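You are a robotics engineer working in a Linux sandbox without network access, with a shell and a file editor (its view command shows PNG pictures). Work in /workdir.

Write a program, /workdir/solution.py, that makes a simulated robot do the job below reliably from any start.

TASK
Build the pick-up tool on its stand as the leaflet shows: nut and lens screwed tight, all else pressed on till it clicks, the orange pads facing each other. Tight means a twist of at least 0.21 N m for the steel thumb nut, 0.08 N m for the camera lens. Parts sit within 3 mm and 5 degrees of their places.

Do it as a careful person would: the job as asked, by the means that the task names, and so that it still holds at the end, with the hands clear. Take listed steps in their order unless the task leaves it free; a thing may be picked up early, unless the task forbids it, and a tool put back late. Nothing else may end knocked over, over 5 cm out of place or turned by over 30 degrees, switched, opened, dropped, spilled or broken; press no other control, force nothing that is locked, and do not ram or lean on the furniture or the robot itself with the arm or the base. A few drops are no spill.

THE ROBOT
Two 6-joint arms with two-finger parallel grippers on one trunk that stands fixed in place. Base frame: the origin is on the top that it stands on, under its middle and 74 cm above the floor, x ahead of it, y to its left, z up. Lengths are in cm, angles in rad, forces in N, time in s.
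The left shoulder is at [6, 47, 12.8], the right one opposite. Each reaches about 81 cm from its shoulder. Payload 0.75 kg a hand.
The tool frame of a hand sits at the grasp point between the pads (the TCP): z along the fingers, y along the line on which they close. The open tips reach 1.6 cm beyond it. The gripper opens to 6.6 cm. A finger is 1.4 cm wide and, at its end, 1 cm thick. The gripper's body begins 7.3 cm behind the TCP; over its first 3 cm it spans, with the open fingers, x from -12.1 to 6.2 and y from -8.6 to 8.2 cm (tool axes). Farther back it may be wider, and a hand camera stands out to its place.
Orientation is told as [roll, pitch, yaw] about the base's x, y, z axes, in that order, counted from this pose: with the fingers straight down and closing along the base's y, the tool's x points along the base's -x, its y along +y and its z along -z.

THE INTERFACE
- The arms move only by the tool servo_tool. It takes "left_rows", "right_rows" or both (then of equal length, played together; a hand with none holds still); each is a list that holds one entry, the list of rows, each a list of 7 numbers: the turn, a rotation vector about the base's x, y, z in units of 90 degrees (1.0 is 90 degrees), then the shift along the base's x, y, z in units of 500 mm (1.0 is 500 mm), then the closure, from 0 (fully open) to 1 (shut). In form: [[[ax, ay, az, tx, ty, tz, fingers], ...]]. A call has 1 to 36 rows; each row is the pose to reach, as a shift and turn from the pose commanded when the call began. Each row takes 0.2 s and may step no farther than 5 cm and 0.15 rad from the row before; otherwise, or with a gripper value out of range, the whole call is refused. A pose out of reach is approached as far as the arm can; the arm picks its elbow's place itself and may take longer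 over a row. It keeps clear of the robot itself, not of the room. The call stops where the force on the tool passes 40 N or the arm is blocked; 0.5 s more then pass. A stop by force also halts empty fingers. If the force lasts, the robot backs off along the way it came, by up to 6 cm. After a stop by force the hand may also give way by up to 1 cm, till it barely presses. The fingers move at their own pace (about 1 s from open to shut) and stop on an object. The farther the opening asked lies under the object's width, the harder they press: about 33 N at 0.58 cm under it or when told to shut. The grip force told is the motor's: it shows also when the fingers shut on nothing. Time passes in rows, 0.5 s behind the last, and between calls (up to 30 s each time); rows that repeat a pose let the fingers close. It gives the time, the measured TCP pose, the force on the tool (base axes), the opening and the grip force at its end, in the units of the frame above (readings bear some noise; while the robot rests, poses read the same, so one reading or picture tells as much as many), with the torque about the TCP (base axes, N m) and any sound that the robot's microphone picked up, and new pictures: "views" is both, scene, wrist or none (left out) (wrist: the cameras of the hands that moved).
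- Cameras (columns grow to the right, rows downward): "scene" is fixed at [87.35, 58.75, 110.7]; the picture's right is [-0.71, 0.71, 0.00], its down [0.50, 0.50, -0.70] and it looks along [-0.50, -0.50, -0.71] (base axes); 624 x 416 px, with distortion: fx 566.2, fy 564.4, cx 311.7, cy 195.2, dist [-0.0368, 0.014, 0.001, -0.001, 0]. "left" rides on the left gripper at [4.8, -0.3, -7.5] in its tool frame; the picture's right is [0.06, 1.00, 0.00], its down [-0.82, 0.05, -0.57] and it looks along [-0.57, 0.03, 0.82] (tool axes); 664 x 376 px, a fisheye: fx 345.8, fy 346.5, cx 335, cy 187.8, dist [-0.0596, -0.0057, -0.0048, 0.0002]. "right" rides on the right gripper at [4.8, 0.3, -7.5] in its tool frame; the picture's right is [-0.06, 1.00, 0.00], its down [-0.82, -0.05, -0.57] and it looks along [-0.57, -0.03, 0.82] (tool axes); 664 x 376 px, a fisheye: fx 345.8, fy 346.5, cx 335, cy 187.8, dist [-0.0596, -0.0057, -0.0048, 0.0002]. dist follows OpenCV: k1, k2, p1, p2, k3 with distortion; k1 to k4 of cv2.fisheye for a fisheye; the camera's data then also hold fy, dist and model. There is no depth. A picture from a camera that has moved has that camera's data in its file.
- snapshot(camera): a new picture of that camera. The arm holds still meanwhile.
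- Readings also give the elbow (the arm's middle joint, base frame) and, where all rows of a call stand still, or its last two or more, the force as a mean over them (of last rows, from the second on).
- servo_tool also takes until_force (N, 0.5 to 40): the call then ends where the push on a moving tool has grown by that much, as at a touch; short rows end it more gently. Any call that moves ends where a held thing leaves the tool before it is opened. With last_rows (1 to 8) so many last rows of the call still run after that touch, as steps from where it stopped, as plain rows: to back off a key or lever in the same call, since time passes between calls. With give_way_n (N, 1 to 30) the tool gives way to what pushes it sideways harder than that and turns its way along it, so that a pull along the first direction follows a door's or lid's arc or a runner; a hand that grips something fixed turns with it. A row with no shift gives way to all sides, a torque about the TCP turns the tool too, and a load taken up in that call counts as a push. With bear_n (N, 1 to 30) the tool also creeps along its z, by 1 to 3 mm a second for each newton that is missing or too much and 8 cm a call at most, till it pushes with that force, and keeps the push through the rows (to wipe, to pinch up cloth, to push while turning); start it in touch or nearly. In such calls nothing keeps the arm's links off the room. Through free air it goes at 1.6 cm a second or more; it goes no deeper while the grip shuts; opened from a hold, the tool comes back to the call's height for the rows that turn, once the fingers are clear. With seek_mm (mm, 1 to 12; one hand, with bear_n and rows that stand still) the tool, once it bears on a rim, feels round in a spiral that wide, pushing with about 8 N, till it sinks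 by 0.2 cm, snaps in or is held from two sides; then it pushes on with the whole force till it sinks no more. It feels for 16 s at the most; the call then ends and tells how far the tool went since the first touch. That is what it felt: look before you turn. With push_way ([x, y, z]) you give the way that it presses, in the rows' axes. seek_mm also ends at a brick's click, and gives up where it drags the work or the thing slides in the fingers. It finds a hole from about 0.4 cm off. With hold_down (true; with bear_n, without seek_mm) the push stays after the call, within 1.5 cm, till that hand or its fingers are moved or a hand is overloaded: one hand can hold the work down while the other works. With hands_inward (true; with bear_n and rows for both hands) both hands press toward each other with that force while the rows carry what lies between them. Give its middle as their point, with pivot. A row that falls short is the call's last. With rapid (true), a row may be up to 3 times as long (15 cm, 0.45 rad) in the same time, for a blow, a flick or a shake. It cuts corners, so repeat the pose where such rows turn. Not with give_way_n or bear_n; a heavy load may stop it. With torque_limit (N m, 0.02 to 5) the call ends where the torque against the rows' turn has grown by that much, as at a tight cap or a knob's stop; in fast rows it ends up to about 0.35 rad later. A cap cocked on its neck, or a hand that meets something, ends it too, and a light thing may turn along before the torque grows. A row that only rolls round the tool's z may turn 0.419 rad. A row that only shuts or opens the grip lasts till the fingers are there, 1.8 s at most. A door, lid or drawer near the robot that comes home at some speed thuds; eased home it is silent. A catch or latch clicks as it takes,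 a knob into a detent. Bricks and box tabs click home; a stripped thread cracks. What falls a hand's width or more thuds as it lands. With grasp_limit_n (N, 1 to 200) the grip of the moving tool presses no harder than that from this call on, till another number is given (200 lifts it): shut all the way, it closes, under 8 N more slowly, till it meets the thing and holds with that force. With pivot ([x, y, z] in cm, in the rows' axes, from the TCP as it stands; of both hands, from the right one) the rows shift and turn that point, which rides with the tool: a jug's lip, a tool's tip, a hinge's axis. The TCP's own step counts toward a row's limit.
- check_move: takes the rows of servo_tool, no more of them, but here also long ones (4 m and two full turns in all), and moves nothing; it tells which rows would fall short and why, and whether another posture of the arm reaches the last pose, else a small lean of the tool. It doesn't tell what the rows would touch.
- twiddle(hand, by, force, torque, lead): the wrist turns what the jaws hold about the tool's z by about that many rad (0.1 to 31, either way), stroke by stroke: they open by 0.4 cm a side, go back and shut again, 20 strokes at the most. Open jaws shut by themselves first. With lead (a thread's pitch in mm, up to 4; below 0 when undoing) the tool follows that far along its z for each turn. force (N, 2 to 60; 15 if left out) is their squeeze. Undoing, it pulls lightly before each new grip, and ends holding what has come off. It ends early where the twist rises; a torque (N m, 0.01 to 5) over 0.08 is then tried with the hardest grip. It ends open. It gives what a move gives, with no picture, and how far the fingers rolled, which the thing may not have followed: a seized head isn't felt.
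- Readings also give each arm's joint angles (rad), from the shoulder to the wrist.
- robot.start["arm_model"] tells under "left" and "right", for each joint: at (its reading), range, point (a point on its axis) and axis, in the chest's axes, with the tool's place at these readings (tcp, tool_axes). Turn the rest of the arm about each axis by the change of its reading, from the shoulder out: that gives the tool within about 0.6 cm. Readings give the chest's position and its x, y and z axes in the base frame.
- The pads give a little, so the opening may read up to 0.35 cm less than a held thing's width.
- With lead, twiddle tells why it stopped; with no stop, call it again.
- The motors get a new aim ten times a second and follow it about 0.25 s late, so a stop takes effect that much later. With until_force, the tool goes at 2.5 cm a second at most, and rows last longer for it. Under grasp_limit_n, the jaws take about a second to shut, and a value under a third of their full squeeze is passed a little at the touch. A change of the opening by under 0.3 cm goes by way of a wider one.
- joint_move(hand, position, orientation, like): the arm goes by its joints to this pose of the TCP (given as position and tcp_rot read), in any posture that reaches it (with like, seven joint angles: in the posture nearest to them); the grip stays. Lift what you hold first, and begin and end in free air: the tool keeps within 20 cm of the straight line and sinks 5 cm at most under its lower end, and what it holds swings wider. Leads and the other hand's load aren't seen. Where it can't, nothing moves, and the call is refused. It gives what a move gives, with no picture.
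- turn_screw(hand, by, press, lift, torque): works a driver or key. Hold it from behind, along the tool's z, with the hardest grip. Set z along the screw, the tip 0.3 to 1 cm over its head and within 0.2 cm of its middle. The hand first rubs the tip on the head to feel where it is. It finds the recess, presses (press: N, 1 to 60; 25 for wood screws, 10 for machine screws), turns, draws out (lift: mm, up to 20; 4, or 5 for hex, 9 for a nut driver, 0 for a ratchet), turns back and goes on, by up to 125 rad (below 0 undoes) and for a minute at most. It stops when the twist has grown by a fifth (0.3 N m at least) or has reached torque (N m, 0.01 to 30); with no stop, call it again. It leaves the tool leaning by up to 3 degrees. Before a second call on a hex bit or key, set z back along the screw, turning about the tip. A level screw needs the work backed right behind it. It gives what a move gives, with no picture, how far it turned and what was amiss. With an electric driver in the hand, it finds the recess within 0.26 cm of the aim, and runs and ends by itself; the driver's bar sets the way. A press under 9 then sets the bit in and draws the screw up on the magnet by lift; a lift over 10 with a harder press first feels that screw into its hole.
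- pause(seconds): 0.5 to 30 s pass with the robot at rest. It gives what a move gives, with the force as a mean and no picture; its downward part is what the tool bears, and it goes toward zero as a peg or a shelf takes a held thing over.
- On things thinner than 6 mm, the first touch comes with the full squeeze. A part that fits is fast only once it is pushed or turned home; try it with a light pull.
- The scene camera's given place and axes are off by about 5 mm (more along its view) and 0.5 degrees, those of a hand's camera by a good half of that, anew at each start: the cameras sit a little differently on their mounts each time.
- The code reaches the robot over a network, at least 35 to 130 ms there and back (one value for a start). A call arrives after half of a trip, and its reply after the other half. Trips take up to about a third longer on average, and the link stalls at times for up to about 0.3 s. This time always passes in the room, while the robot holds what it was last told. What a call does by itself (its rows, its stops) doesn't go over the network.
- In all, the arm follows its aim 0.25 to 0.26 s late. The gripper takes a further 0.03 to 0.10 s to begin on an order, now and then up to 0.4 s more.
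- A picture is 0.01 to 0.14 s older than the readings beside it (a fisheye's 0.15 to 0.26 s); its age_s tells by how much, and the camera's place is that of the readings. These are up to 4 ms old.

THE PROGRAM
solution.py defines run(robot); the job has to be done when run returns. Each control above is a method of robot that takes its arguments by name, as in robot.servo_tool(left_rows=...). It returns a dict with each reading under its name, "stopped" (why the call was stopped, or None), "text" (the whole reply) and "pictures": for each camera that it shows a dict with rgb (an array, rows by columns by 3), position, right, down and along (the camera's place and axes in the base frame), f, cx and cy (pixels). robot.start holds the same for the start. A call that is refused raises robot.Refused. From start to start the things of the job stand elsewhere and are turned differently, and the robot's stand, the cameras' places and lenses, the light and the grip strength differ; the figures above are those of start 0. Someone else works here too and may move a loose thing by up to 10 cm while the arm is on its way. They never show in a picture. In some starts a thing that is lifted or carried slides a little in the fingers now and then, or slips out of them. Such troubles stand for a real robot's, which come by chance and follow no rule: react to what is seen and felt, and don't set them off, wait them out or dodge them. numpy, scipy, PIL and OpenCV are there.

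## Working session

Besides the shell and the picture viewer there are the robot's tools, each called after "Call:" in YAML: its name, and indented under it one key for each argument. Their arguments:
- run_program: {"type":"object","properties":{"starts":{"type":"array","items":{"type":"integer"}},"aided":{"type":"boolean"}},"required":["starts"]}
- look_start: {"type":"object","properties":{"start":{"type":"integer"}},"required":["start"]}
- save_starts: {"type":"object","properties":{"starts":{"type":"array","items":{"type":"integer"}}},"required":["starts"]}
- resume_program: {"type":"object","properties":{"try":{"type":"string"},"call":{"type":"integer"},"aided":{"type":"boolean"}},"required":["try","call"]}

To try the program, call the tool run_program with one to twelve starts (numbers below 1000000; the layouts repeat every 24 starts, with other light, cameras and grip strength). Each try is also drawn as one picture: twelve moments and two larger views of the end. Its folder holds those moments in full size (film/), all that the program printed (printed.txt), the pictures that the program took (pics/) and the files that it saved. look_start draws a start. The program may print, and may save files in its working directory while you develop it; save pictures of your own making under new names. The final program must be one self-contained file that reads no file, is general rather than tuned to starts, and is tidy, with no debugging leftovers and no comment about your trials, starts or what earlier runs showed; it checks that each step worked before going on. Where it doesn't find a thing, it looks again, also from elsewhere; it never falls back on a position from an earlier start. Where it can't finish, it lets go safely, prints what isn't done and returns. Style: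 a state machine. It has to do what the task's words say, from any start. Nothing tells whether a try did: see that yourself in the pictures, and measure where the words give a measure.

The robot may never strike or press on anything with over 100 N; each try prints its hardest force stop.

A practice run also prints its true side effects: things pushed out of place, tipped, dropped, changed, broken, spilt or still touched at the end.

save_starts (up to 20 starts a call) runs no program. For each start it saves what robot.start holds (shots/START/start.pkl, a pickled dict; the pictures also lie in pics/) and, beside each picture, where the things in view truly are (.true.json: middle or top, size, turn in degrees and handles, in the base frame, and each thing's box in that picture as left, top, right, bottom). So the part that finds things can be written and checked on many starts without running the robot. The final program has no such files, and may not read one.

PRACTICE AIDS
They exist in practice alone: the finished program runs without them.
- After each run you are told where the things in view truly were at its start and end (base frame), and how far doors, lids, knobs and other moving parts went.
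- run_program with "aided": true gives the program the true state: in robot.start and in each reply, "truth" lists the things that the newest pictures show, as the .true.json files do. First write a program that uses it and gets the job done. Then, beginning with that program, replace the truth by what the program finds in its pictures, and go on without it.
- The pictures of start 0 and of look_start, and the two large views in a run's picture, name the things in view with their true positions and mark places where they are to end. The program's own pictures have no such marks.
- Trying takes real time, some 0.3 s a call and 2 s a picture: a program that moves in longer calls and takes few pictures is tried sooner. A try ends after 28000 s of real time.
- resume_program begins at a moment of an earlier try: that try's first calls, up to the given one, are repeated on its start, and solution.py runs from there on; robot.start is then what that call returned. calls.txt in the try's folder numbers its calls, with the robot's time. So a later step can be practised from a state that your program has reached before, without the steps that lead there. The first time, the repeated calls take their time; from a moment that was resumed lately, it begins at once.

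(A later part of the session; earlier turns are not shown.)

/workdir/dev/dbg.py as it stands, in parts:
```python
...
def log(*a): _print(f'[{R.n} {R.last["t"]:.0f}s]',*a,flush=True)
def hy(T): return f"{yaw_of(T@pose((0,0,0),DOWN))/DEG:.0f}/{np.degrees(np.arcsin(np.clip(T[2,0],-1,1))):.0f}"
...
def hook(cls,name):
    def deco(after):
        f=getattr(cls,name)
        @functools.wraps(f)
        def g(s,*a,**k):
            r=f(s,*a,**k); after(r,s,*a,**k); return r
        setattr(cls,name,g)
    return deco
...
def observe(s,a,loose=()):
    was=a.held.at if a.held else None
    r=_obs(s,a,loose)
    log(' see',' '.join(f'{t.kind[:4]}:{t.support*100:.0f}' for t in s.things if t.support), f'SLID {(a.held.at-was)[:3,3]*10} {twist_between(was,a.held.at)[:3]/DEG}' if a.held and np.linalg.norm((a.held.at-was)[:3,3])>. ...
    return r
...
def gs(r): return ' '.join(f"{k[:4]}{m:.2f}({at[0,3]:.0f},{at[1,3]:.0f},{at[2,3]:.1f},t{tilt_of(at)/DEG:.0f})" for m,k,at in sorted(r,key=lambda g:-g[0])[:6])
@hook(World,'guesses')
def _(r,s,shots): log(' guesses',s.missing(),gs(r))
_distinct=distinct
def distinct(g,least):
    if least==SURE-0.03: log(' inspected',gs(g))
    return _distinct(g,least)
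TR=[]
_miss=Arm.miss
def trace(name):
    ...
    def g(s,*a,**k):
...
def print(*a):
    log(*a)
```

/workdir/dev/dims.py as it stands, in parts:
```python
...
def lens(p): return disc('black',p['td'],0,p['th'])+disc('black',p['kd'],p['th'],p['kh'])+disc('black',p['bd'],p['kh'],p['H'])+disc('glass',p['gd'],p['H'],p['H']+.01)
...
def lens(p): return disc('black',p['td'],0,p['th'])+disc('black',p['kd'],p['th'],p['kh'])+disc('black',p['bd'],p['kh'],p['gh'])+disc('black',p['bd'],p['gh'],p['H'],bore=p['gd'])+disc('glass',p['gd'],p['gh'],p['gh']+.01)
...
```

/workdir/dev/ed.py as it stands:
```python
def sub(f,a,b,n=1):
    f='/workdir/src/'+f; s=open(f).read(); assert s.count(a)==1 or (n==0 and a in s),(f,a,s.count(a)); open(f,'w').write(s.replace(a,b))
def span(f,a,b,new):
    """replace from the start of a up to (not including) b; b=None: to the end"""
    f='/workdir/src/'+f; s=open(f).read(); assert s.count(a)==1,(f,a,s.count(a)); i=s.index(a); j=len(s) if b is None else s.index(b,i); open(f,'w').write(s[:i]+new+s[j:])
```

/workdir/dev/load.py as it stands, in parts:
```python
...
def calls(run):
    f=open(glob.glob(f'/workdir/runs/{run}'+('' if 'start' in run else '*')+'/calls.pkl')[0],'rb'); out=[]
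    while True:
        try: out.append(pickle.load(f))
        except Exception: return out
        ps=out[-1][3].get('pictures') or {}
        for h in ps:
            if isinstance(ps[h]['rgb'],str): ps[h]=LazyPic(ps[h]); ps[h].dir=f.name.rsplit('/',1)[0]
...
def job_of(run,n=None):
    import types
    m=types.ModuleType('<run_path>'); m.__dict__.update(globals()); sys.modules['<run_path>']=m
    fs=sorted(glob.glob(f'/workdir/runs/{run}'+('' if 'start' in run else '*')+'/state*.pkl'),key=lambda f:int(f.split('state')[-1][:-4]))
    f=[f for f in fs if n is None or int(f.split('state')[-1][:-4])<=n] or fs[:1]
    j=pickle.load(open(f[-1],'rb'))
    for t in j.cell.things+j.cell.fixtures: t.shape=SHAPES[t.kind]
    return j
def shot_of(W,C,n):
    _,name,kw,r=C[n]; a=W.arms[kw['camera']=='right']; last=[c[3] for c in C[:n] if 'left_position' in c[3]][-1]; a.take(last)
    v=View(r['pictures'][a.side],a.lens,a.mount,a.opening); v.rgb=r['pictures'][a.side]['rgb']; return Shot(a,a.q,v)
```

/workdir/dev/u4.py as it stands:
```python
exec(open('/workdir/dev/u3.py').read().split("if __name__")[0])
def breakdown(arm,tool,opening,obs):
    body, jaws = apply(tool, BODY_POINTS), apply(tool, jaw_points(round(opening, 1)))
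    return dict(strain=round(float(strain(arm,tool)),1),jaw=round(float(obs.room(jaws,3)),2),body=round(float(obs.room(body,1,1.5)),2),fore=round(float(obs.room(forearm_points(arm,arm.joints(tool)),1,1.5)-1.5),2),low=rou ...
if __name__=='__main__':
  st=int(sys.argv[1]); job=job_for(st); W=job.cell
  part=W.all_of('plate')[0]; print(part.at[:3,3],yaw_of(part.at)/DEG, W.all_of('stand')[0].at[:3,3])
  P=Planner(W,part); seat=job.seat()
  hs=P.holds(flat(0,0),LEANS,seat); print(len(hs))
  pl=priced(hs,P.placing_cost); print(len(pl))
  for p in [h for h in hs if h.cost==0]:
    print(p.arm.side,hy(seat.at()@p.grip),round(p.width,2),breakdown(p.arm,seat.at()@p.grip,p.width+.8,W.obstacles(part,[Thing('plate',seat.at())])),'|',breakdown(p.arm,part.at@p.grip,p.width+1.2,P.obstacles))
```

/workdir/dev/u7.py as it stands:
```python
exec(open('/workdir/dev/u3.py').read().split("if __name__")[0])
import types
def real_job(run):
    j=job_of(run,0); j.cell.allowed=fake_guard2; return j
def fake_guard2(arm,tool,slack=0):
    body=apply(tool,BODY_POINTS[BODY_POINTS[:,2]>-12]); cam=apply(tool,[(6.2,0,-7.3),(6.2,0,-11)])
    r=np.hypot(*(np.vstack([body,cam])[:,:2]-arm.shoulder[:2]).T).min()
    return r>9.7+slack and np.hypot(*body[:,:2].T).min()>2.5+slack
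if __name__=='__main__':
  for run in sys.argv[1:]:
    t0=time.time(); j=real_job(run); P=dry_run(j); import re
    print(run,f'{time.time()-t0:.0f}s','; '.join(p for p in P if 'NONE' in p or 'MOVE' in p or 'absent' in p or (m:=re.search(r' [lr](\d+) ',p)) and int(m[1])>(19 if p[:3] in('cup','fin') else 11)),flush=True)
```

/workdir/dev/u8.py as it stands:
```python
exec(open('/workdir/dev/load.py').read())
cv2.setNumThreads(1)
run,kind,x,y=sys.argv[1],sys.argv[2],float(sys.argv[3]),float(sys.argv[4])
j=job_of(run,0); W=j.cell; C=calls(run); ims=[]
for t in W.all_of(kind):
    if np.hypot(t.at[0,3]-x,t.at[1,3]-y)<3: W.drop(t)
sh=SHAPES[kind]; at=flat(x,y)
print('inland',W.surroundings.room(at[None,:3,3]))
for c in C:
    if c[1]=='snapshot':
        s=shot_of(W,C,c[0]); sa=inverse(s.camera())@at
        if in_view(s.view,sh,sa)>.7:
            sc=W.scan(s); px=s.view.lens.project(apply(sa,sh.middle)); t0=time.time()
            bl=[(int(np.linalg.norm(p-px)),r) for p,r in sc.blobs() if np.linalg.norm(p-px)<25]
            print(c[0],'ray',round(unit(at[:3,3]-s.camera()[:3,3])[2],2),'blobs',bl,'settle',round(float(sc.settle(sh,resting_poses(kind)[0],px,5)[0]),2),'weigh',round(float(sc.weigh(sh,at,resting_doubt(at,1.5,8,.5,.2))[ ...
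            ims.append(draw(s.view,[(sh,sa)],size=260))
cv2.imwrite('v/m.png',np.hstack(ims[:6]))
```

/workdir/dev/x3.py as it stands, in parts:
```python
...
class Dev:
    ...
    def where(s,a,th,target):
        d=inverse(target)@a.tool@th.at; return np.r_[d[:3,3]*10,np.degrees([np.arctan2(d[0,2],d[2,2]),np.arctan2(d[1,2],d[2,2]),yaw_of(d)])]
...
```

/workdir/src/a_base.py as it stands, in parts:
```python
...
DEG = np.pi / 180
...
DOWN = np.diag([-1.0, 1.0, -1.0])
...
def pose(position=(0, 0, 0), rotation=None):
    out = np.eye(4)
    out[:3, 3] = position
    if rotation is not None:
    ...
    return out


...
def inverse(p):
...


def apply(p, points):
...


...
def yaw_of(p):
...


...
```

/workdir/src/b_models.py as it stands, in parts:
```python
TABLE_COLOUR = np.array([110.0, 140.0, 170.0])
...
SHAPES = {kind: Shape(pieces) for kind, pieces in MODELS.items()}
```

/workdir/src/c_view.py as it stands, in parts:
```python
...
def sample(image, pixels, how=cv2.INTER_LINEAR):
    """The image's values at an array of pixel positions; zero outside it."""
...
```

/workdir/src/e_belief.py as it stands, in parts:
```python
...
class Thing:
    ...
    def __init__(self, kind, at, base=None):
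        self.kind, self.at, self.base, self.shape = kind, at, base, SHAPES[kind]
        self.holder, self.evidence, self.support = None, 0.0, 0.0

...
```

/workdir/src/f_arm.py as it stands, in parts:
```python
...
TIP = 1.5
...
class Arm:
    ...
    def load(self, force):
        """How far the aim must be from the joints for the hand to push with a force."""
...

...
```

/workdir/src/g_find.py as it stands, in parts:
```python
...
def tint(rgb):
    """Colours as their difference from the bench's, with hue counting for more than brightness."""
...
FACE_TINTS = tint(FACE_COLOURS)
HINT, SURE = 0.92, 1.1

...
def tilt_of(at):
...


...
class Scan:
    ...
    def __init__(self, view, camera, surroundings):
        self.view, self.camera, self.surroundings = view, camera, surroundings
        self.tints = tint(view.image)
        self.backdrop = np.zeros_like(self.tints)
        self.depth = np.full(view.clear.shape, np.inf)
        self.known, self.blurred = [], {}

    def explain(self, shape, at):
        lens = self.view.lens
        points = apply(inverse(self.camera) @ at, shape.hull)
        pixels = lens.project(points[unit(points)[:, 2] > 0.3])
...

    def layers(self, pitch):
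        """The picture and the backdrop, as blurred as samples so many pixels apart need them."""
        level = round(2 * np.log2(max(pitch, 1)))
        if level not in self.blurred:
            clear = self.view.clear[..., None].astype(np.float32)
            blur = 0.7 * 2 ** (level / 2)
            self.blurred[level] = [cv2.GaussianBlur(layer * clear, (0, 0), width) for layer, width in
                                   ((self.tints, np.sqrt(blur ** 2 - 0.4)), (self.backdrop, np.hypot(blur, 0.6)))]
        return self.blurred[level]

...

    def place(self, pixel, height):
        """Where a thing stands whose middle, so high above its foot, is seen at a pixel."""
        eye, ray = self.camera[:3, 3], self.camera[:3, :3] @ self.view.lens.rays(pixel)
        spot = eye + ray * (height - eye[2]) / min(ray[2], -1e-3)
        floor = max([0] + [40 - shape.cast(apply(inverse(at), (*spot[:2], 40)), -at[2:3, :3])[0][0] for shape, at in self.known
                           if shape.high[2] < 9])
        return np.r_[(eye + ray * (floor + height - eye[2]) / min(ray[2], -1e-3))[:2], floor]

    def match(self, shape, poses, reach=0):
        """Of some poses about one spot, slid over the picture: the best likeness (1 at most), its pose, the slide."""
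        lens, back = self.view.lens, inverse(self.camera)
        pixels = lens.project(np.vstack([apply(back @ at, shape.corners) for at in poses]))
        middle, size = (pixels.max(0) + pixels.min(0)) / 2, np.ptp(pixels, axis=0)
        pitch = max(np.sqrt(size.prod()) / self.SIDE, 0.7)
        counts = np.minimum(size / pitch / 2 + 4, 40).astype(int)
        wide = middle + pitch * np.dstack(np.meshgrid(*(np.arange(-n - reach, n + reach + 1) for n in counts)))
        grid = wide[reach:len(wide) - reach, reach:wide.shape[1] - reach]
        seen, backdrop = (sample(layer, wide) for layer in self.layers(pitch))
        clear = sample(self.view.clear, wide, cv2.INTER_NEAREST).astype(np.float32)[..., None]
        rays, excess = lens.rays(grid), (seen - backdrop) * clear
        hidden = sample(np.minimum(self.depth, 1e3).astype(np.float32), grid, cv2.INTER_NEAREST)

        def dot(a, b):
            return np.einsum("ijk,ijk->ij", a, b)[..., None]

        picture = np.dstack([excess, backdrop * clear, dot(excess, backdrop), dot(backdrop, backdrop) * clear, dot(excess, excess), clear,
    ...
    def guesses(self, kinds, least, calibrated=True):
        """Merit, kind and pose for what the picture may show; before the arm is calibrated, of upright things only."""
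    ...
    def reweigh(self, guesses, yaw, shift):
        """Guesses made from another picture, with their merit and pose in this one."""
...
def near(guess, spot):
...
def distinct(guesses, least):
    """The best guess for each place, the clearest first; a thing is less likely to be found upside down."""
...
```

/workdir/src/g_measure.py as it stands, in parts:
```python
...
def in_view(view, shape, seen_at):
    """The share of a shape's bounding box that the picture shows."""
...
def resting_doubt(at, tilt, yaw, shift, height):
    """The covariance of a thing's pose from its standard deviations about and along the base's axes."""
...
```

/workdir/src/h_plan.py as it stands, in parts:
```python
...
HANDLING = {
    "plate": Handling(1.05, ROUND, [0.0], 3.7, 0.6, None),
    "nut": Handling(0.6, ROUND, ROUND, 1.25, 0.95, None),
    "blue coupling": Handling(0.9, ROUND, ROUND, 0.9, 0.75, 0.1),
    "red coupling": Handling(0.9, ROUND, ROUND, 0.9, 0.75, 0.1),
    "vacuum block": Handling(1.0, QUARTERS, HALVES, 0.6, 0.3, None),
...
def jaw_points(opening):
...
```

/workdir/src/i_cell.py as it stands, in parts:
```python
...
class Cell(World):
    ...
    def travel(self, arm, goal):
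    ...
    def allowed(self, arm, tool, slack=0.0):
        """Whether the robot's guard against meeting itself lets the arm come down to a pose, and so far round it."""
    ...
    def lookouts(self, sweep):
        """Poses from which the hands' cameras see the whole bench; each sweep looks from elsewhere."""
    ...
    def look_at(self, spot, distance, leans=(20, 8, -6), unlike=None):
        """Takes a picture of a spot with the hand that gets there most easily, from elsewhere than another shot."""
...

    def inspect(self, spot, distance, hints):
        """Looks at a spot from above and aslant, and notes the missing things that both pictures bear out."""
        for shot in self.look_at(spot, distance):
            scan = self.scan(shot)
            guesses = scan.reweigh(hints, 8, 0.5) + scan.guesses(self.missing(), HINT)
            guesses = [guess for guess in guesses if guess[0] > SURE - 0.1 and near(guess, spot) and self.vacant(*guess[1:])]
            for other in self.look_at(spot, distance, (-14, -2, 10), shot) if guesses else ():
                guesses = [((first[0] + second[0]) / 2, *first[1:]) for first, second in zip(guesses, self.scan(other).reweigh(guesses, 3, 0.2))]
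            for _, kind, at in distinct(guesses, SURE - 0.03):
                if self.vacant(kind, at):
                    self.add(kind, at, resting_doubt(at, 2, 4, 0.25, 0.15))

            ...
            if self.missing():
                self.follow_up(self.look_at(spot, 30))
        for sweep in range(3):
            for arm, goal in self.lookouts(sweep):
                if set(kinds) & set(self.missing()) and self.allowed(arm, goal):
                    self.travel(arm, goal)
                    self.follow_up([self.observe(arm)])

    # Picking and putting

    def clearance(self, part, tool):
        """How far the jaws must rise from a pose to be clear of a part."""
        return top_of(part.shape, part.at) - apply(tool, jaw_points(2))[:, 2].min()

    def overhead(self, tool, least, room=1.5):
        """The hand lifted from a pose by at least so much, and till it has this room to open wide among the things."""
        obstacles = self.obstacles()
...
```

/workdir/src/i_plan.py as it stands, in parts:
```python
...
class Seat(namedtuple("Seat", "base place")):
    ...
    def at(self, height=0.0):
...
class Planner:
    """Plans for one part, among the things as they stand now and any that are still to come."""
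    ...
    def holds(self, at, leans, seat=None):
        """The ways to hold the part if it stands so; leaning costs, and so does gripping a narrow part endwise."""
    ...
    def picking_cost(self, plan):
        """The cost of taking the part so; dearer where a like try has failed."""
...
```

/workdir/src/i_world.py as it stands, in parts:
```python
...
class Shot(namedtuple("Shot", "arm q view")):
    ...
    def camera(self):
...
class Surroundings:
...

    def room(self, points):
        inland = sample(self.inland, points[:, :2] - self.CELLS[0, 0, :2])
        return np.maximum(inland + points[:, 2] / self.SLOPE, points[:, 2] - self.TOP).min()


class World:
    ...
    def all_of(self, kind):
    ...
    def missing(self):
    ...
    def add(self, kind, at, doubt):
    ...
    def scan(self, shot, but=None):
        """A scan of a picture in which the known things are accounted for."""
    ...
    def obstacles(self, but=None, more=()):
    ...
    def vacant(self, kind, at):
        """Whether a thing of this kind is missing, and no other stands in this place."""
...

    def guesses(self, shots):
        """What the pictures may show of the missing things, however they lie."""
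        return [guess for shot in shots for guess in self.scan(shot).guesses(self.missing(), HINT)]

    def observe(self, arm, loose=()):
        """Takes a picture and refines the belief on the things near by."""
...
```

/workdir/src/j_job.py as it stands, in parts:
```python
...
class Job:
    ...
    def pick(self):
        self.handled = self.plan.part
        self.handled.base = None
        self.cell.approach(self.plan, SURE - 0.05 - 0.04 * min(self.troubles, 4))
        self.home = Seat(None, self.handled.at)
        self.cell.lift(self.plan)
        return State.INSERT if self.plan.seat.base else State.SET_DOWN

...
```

View /workdir/v/m.png

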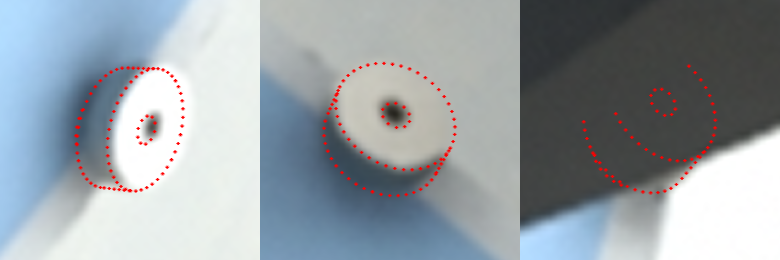

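```bash
cd /workdir && cp src/g_find.py v/g_find_old.py && python3 - <<'EOF'
exec(open('/workdir/dev/ed.py').read())
sub('g_find.py','''        self.known, self.blurred = [], {}

    def explain''','''        self.known, self.blurred = [], {}
        rays = view.lens.grid_rays @ camera[:3, :3].T
        self.off_bench = surroundings.inland_at(camera[:3, 3] + rays * camera[2, 3] / np.maximum(-rays[..., 2:], 1e-3)) < 1

    def explain''')
span('g_find.py','''    def layers(self, pitch):''','''    def place(self, pixel, height):''','''    def behind(self, pitch):
        """The backdrop for a thing with samples so many pixels apart; off the bench, the picture without such things."""
        image = np.where(self.view.clear[..., None], np.minimum(self.view.image, 255), TABLE_COLOUR).astype(np.uint8)
        coarse = cv2.medianBlur(cv2.resize(image, None, fx=0.5 / pitch, fy=0.5 / pitch, interpolation=cv2.INTER_AREA), 23)
        own = cv2.resize(tint(coarse.astype(np.float32)), image.shape[1::-1])
        return np.where((self.off_bench & np.isinf(self.depth))[..., None], own, self.backdrop)

    def layers(self, pitch, small):
        """The picture and the backdrop, as blurred as samples so many pixels apart need them."""
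        level = round(2 * np.log2(max(pitch, 1)))
        if (level, small) not in self.blurred:
            clear, pitch = self.view.clear[..., None].astype(np.float32), 2 ** (level / 2)
            layers = ((self.tints, np.sqrt(0.49 * pitch ** 2 - 0.4)), (self.behind(pitch) if small else self.backdrop, np.hypot(0.7 * pitch, 0.6)))
            self.blurred[level, small] = [cv2.GaussianBlur(layer * clear, (0, 0), width) for layer, width in layers]
        return self.blurred[level, small]

    def blobs(self):
        """Pixels where something stands out from the backdrop on all sides, each with its rough radius."""
        energies = [np.clip(np.linalg.norm(np.subtract(*self.layers(*how)), axis=2) / 0.3 - 0.3, 0, 1) for how in ((1, False), (1.4, True))]
        layers = np.dstack([*energies, self.view.clear.astype(np.float32)])
        for level in range(1, 6):
            layers = cv2.pyrDown(layers)
            smooth = cv2.GaussianBlur(layers, (0, 0), 2.2, borderType=cv2.BORDER_CONSTANT)
            energy = (smooth[..., int(level < 3)] + 0.02) / (smooth[..., 2] + 0.05)
            xx, xy, yy = (cv2.Sobel(energy, -1, 2 - k, k) / 4 for k in range(3))
            response = (-(xx + yy) / 2 - np.hypot((xx - yy) / 2, xy)) * (smooth[..., 2] > 0.5)
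            for row, column in np.argwhere((response >= cv2.dilate(response, np.ones((5, 5)))) & (response > 0.015)):
                yield np.array([column, row]) * 2.0 ** level, 3.3 * 2 ** level

''')
sub('g_find.py','self.layers(pitch))','self.layers(pitch, shape.girth < 5))')
sub('i_world.py','''    def room(self, points):
        inland = sample(self.inland, points[:, :2] - self.CELLS[0, 0, :2])
        return np.maximum(inland + points''','''    def inland_at(self, points):
        return sample(self.inland, points[..., :2] - self.CELLS[0, 0, :2])

    def room(self, points):
        return np.maximum(self.inland_at(points) + points''')
EOF
python3 dev/u8.py 044_start43 nut -3.8 13.8
cat > dev/u9.py <<'EOF'
# merits of true things near the bench's border, and false guesses
exec(open('/workdir/dev/load.py').read())
if sys.argv[1]=='old': exec(open('/workdir/v/g_find_old.py').read())
cv2.setNumThreads(1)
for run in sys.argv[2:]:
    j=job_of(run,0); W=j.cell; C=calls(run); S=[shot_of(W,C,c[0]) for c in C if c[1]=='snapshot'][:8]; t0=time.time()
    edge=[t for t in W.things if W.surroundings.room(t.at[None,:3,3])<6 and t.shape.girth<5]; out={}
    for t in edge:
        W.things.remove(t); g=[max([g[0] for g in W.scan(s).guesses([t.kind],.7) if near(g,t.at[:3,3])],default=0) for s in S if in_view(s.view,t.shape,inverse(s.camera())@t.at)>.7]; W.things.append(t)
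        out[t.kind[:4]+str(t.at[:2,3].round())]=np.round(g,2).tolist()
    F=[g for s in S for g in distinct(W.scan(s).guesses([k for k in HANDLING if k!='plate'],.88),.88)]
    print(run,out,'FALSE',[(k[:4],round(float(m),2),at[:2,3].round().tolist()) for m,k,at in F],round(time.time()-t0),flush=True)
EOF
R="044_start43 044_start37 043_start34 043_start32 044_start46 043_start24"
(python3 dev/u9.py old $R > v/p0.txt 2>&1 & python3 dev/u9.py new $R > v/p1.txt 2>&1; wait); cat v/p0.txt; echo; cat v/p1.txt
```

```text
inland -0.625
11 ray -0.73 blobs [(8, 6.6), (8, 13.2)] settle 0.67 weigh 0.89 [(0.89, array([40., 21.])), (0.86, array([29., 19.])), (0.85, array([-4., 14.])), (0.86, array([40., 22.])), (0.81, array([40., 22.])), (0.89, array([-4., 14.]))] 0.9
14 ray -0.83 blobs [] settle 0.74 weigh 1.03 [(0.86, array([38.,  8.]))] 0.6
38 ray -0.71 blobs [(9, 13.2)] settle 0.36 weigh 0.32 [] 0.5
044_start43 {'cup[  5. -34.]': [1.31, 1.31, 1.29]} FALSE [('fing', 0.89, [6.0, 37.0]), ('fing', 0.89, [28.0, 3.0]), ('red ', 1.12, [22.0, -4.0])] 44
044_start37 {'cup[29. 26.]': [1.32, 1.36, 1.35], 'lens[ 10. -33.]': [1.12, 1.2, 1.15]} FALSE [('red ', 0.95, [27.0, 15.0]), ('red ', 0.88, [18.0, 15.0]), ('fing', 0.91, [6.0, 37.0]), ('fing', 1.04, [14.0, 42.0]), ('fing', 0.92, [6.0, 38.0]), ('blue', 0.92, [27.0, 11.0]), ('nut', 0.9, [19.0, 5.0]), ('fing', 0.93, [-14.0, -6.0]), ('nut', 0.9, [4.0, -21.0])] 56
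043_start34 {'fing[36.  0.]': [1.29, 1.31, 1.35, 1.31, 1.34], 'cup[ -1. -29.]': [1.32, 1.34]} FALSE [('lens', 0.96, [4.0, 38.0]), ('fing', 0.89, [6.0, 37.0]), ('nut', 0.93, [30.0, 10.0]), ('fing', 0.89, [40.0, 18.0]), ('fing', 0.92, [9.0, 11.0]), ('fing', 0.95, [16.0, -44.0]), ('fing', 0.89, [40.0, -23.0]), ('fing', 0.88, [22.0, -26.0])] 61
043_start32 {'grip[ -1. -19.]': [0.0, 1.02, 0.0]} FALSE [('lens', 1.0, [21.0, 15.0]), ('fing', 0.89, [13.0, 40.0]), ('lens', 0.98, [21.0, 15.0]), ('fing', 0.99, [15.0, -43.0]), ('fing', 0.98, [13.0, -41.0]), ('lens', 0.92, [6.0, -10.0]), ('fing', 0.89, [13.0, -41.0]), ('fing', 0.89, [43.0, -21.0]), ('fing', 0.89, [63.0, -32.0]), ('fing', 0.93, [13.0, -9.0]), ('lens', 0.9, [7.0, -32.0])] 43
044_start46 {'cup[39. -5.]': [1.3, 1.33, 1.32, 1.3, 1.3], 'red [-1. -9.]': [1.4, 1.33]} FALSE [('fing', 0.89, [34.0, -6.0]), ('lens', 0.93, [5.0, 39.0]), ('fing', 0.97, [13.0, -41.0]), ('fing', 0.9, [3.0, -37.0])] 45
043_start24 {'blue[37.  2.]': [1.25, 1.26, 1.26, 1.31, 1.24], 'red [-3. 17.]': [1.3, 1.39], 'fing[37. -2.]': [0.0, 1.06, 1.07, 1.1, 0.0, 0.0]} FALSE [('lens', 0.9, [11.0, 35.0]), ('fing', 0.94, [-6.0, 31.0])] 64

044_start43 {'cup[  5. -34.]': [1.31, 1.31, 1.29]} FALSE [('fing', 0.95, [37.0, -14.0]), ('fing', 0.93, [40.0, 23.0]), ('nut', 0.9, [-4.0, 40.0]), ('fing', 0.89, [6.0, 37.0]), ('fing', 0.89, [28.0, 3.0]), ('fing', 0.9, [39.0, 22.0]), ('nut', 0.89, [-4.0, 14.0]), ('vacu', 0.9, [40.0, 11.0]), ('fing', 0.99, [38.0, 2.0]), ('vacu', 0.91, [38.0, -11.0]), ('fing', 0.96, [41.0, -19.0]), ('fing', 0.89, [37.0, -15.0]), ('red ', 1.12, [22.0, -4.0])] 48
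044_start37 {'cup[29. 26.]': [1.32, 1.36, 1.35], 'lens[ 10. -33.]': [1.14, 1.2, 1.15]} FALSE [('red ', 0.95, [27.0, 15.0]), ('fing', 0.93, [-11.0, 21.0]), ('fing', 0.91, [-12.0, 22.0]), ('red ', 0.88, [18.0, 15.0]), ('fing', 0.89, [6.0, 37.0]), ('fing', 0.91, [26.0, 70.0]), ('fing', 1.04, [14.0, 42.0]), ('blue', 0.92, [27.0, 11.0]), ('nut', 0.9, [19.0, 5.0]), ('lens', 0.89, [-5.0, 43.0]), ('fing', 0.93, [-14.0, -6.0]), ('nut', 0.9, [4.0, -21.0]), ('lens', 0.97, [-9.0, -41.0]), ('lens', 0.95, [-12.0, -46.0]), ('lens', 0.99, [-8.0, -41.0]), ('lens', 0.88, [7.0, -33.0])] 52
043_start34 {'fing[36.  0.]': [1.29, 1.31, 1.35, 1.31, 1.34], 'cup[ -1. -29.]': [1.32, 1.33]} FALSE [('nut', 0.97, [40.0, 18.0]), ('fing', 0.97, [52.0, 20.0]), ('nut', 0.95, [47.0, 18.0]), ('nut', 0.93, [-4.0, 22.0]), ('lens', 0.89, [12.0, 35.0]), ('fing', 0.89, [40.0, 18.0]), ('fing', 0.92, [9.0, 11.0]), ('nut', 0.9, [-4.0, 20.0]), ('nut', 0.88, [40.0, 3.0]), ('fing', 1.03, [41.0, -23.0]), ('fing', 0.95, [16.0, -44.0]), ('fing', 0.94, [41.0, 14.0])] 65
043_start32 {'grip[ -1. -19.]': [0.0, 1.18, 1.21]} FALSE [('lens', 1.0, [21.0, 15.0]), ('fing', 0.94, [47.0, 22.0]), ('fing', 0.91, [43.0, 21.0]), ('nut', 0.89, [-4.0, 40.0]), ('fing', 0.9, [13.0, 40.0]), ('lens', 0.98, [21.0, 15.0]), ('fing', 0.99, [15.0, -43.0]), ('fing', 0.98, [13.0, -41.0]), ('nut', 0.88, [44.0, -13.0]), ('lens', 0.92, [6.0, -10.0]), ('fing', 0.91, [13.0, -41.0]), ('fing', 0.89, [63.0, -32.0]), ('fing', 0.93, [13.0, -9.0]), ('nut', 0.91, [44.0, -21.0]), ('lens', 0.9, [7.0, -32.0]), ('fing', 0.89, [42.0, 21.0])] 48
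044_start46 {'cup[39. -5.]': [1.3, 1.33, 1.32, 1.3, 1.3], 'red [-1. -9.]': [1.41, 1.34]} FALSE [('fing', 0.99, [43.0, 8.0]), ('fing', 0.93, [43.0, 8.0]), ('fing', 1.0, [16.0, -43.0]), ('fing', 0.98, [43.0, -13.0]), ('fing', 0.97, [43.0, 4.0]), ('fing', 0.95, [13.0, -41.0]), ('fing', 0.91, [-3.0, -6.0]), ('fing', 0.95, [42.0, -33.0]), ('fing', 0.91, [43.0, 9.0])] 46
043_start24 {'blue[37.  2.]': [1.25, 1.26, 1.27, 1.31, 1.25], 'red [-3. 17.]': [1.3, 1.39], 'fing[37. -2.]': [0.0, 1.15, 1.18, 0.94, 0.0, 0.0]} FALSE [('lens', 0.9, [11.0, 35.0]), ('nut', 0.89, [-6.0, 31.0]), ('fing', 0.93, [-6.0, 31.0]), ('vacu', 0.9, [25.0, 63.0]), ('lens', 0.88, [-8.0, 42.0]), ('vacu', 0.88, [27.0, 64.0]), ('fing', 0.97, [-7.0, -11.0]), ('fing', 0.88, [44.0, -36.0]), ('lens', 0.96, [-14.0, -45.0]), ('lens', 0.91, [-8.0, -41.0]), ('fing', 0.9, [39.0, -27.0]), ('lens', 0.94, [-9.0, -41.0]), ('nut', 0.88, [39.0, -34.0])] 74
```

```bash
cd /workdir && python3 - <<'EOF'
exec(open('/workdir/dev/ed.py').read())
span('g_find.py','''        for level in range(1, 6):
            layers = cv2.pyrDown(layers)''','''    def place(self, pixel, height):''','''        for level in range(1, 6):
            layers = cv2.pyrDown(layers)
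            smooth = cv2.GaussianBlur(layers, (0, 0), 2.2, borderType=cv2.BORDER_CONSTANT)
            for kind, where in enumerate([1, self.off_bench[::2 ** level, ::2 ** level]][:1 + (level < 3)]):
                energy = (smooth[..., kind] + 0.02) / (smooth[..., 2] + 0.05)
                xx, xy, yy = (cv2.Sobel(energy, -1, 2 - k, k) / 4 for k in range(3))
                response = (-(xx + yy) / 2 - np.hypot((xx - yy) / 2, xy)) * (smooth[..., 2] > 0.5) * where
                for row, column in np.argwhere((response >= cv2.dilate(response, np.ones((5, 5)))) & (response > 0.015)):
                    yield np.array([column, row]) * 2.0 ** level, 3.3 * 2 ** level

''')
sub('i_world.py','''    def guesses(self, shots):
        """What the pictures may show of the missing things, however they lie."""
        return [guess for shot in shots for guess in self.scan(shot).guesses(self.missing(), HINT)]

''','')
span('i_cell.py','''    def inspect(self, spot, distance, hints):''','''    # Picking and putting''','''    def inspect(self, spot, distance, hints, least):
        """Looks at a spot from above and aslant, and notes the missing things that both pictures bear out."""
        for shot in self.look_at(spot, distance):
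            scan = self.scan(shot)
            guesses = scan.reweigh(hints, 8, 0.5) + scan.guesses(self.missing(), least - 0.15)
            guesses = [guess for guess in guesses if guess[0] > least - 0.07 and near(guess, spot) and self.vacant(*guess[1:])]
            for other in self.look_at(spot, distance, (-14, -2, 10), shot) if guesses else ():
                guesses = [((first[0] + second[0]) / 2, *first[1:]) for first, second in zip(guesses, self.scan(other).reweigh(guesses, 3, 0.2))]
            for merit, kind, at in distinct(guesses, least):
                if self.vacant(kind, at):
                    self.add(kind, at, resting_doubt(at, 2, 4, 0.25, 0.15)).merit = min(merit, SURE)

    def follow_up(self, shots, least=SURE - 0.03):
        """Takes a close look at whatever the pictures hint at of the missing things, however they lie."""
        hints, tried = [hint for shot in shots for hint in self.scan(shot).guesses(self.missing(), least - 0.15)], []
        for hint in distinct(hints, 0):
            _, kind, at = hint
            if len(tried) < 2 + len(shots) // 2 and self.vacant(kind, at) and not any(near(hint, spot) for spot in tried):
                tried.append(apply(at, SHAPES[kind].middle))
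                close = sorted((hint for hint in hints if near(hint, tried[-1])), key=lambda hint: -hint[0])
                self.inspect(tried[-1], 19 + SHAPES[kind].radius, close[:4], least)

    def search(self, kinds, spots):
        """Looks about the spots for whatever is missing, then all over the bench while one of these kinds is.

        Each sweep is content with a fainter likeness.
        """
        for spot in spots:
            if self.missing():
                self.follow_up(self.look_at(spot, 30))
        for sweep in range(3):
            shots = []
            for arm, goal in self.lookouts(sweep):
                if set(kinds) & set(self.missing()) and self.allowed(arm, goal):
                    self.travel(arm, goal)
                    shots.append(self.observe(arm))
                    self.follow_up(shots[-1:], SURE + 0.05)
            if set(kinds) & set(self.missing()):
                self.follow_up(shots, SURE - 0.07 * (sweep + 1))

''')
sub('g_find.py','HINT, SURE = 0.92, 1.1','SURE = 1.1')
sub('e_belief.py','''self.holder, self.evidence, self.support = None, 0.0, 0.0''','''self.holder, self.evidence, self.merit, self.support = None, 0.0, SURE, 0.0''')
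sub('j_job.py','SURE - 0.05 - 0.04 * min(self.troubles, 4))','self.handled.merit - 0.07 - 0.04 * min(self.troubles, 4))')
s=open('/workdir/dev/dbg.py').read()
a=s.index("@hook(World,'guesses')"); b=s.index("TR=[]")
s=s[:a]+'''_distinct=distinct
def distinct(g,least):
    r=_distinct(g,least)
    if least!=SURE and g: log(' hints' if least==0 else f' inspected>{least:.2f}',gs(r if least==0 else list({(x[1],round(tilt_of(x[2]))):x for x in sorted(g,key=lambda x:x[0])}.values())))
    return r
'''+s[b:]
open('/workdir/dev/dbg.py','w').write(s)
s=open('/workdir/dev/load.py').read().replace("    for t in j.cell.things+j.cell.fixtures: t.shape=SHAPES[t.kind]","    for t in j.cell.things+j.cell.fixtures: t.shape=SHAPES[t.kind]; t.merit=getattr(t,'merit',SURE)"); open('/workdir/dev/load.py','w').write(s)
EOF
grep -n "HINT" src/*.py; python3 dev/u8.py 044_start43 nut -3.8 13.8; python3 - <<'EOF'
exec(open('/workdir/dev/u7.py').read().split("if __name__")[0])
exec(open('/workdir/dev/u4.py').read().split("if __name__")[0].split("\n",1)[1])
j=real_job('043_start33'); W=j.cell; t=min(W.all_of('cup'),key=lambda t:t.at[1,3]); P=Planner(W,t); a=W.arms[1]
for p in P.holds(t.at,(24,28,32,36)):
    T=t.at@p.grip; y=yaw_of(T@pose((0,0,0),DOWN))/DEG
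    if p.arm is a and 60<y<105: print(hy(T),breakdown(a,T,p.width+1.2,P.obstacles),round(P.obstacles.room(apply(T,jaw_points(round(p.width+1.2,1))),3,1.5),2),round(P.picking_cost(p),1),fake_guard2(a,T),np.hypot(*(apply(T,Z*(TIP-.3))[:2]-a.shoulder[:2])).round(2),apply(T,Z*(TIP-.3))[2].round(2))
EOF
```

```text
inland -0.625
11 ray -0.73 blobs [(8, 6.6)] settle 0.67 weigh 0.89 [(0.89, array([40., 21.])), (0.89, array([40., 21.])), (0.86, array([40., 22.])), (0.86, array([40., 22.])), (0.81, array([40., 22.])), (0.81, array([40., 22.]))] 0.7
14 ray -0.83 blobs [(3, 13.2)] settle 0.74 weigh 1.03 [(0.86, array([38.,  8.])), (1.03, array([-4., 14.])), (0.84, array([-4., 14.]))] 0.9
38 ray -0.71 blobs [(9, 13.2)] settle 0.36 weigh 0.32 [] 0.5Traceback (most recent call last):
  File "<stdin>", line 1, in <module>
  File "<string>", line 1
    exec(open('/workdir/dev/u3.py').read().split("
                                                 ^
SyntaxError: unterminated string literal (detected at line 1)
```

```bash
cd /workdir; ls; cat src/ORDER; wc -l src/*.py; ls runs | tail -5
```

```text
build.py
dev
lay.py
mont.py
pics
runs
shots
solution.py
src
src_bak6
src_bak7
src_bak8
src_bak9
start0
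v
a_base.py
b_shape.py
b_models.py
c_view.py
d_kin.py
e_belief.py
f_arm.py
g_measure.py
h_plan.py
g_find.py
i_world.py
i_plan.py
i_cell.py
j_job.py
    86 src/a_base.py
    69 src/b_models.py
   113 src/b_shape.py
   188 src/c_view.py
    33 src/d_kin.py
    78 src/e_belief.py
   251 src/f_arm.py
   240 src/g_find.py
   104 src/g_measure.py
   191 src/h_plan.py
   354 src/i_cell.py
   175 src/i_plan.py
   140 src/i_world.py
   221 src/j_job.py
  2243 total
044_start45
044_start46
044_start47
044_start51
x044_57
```

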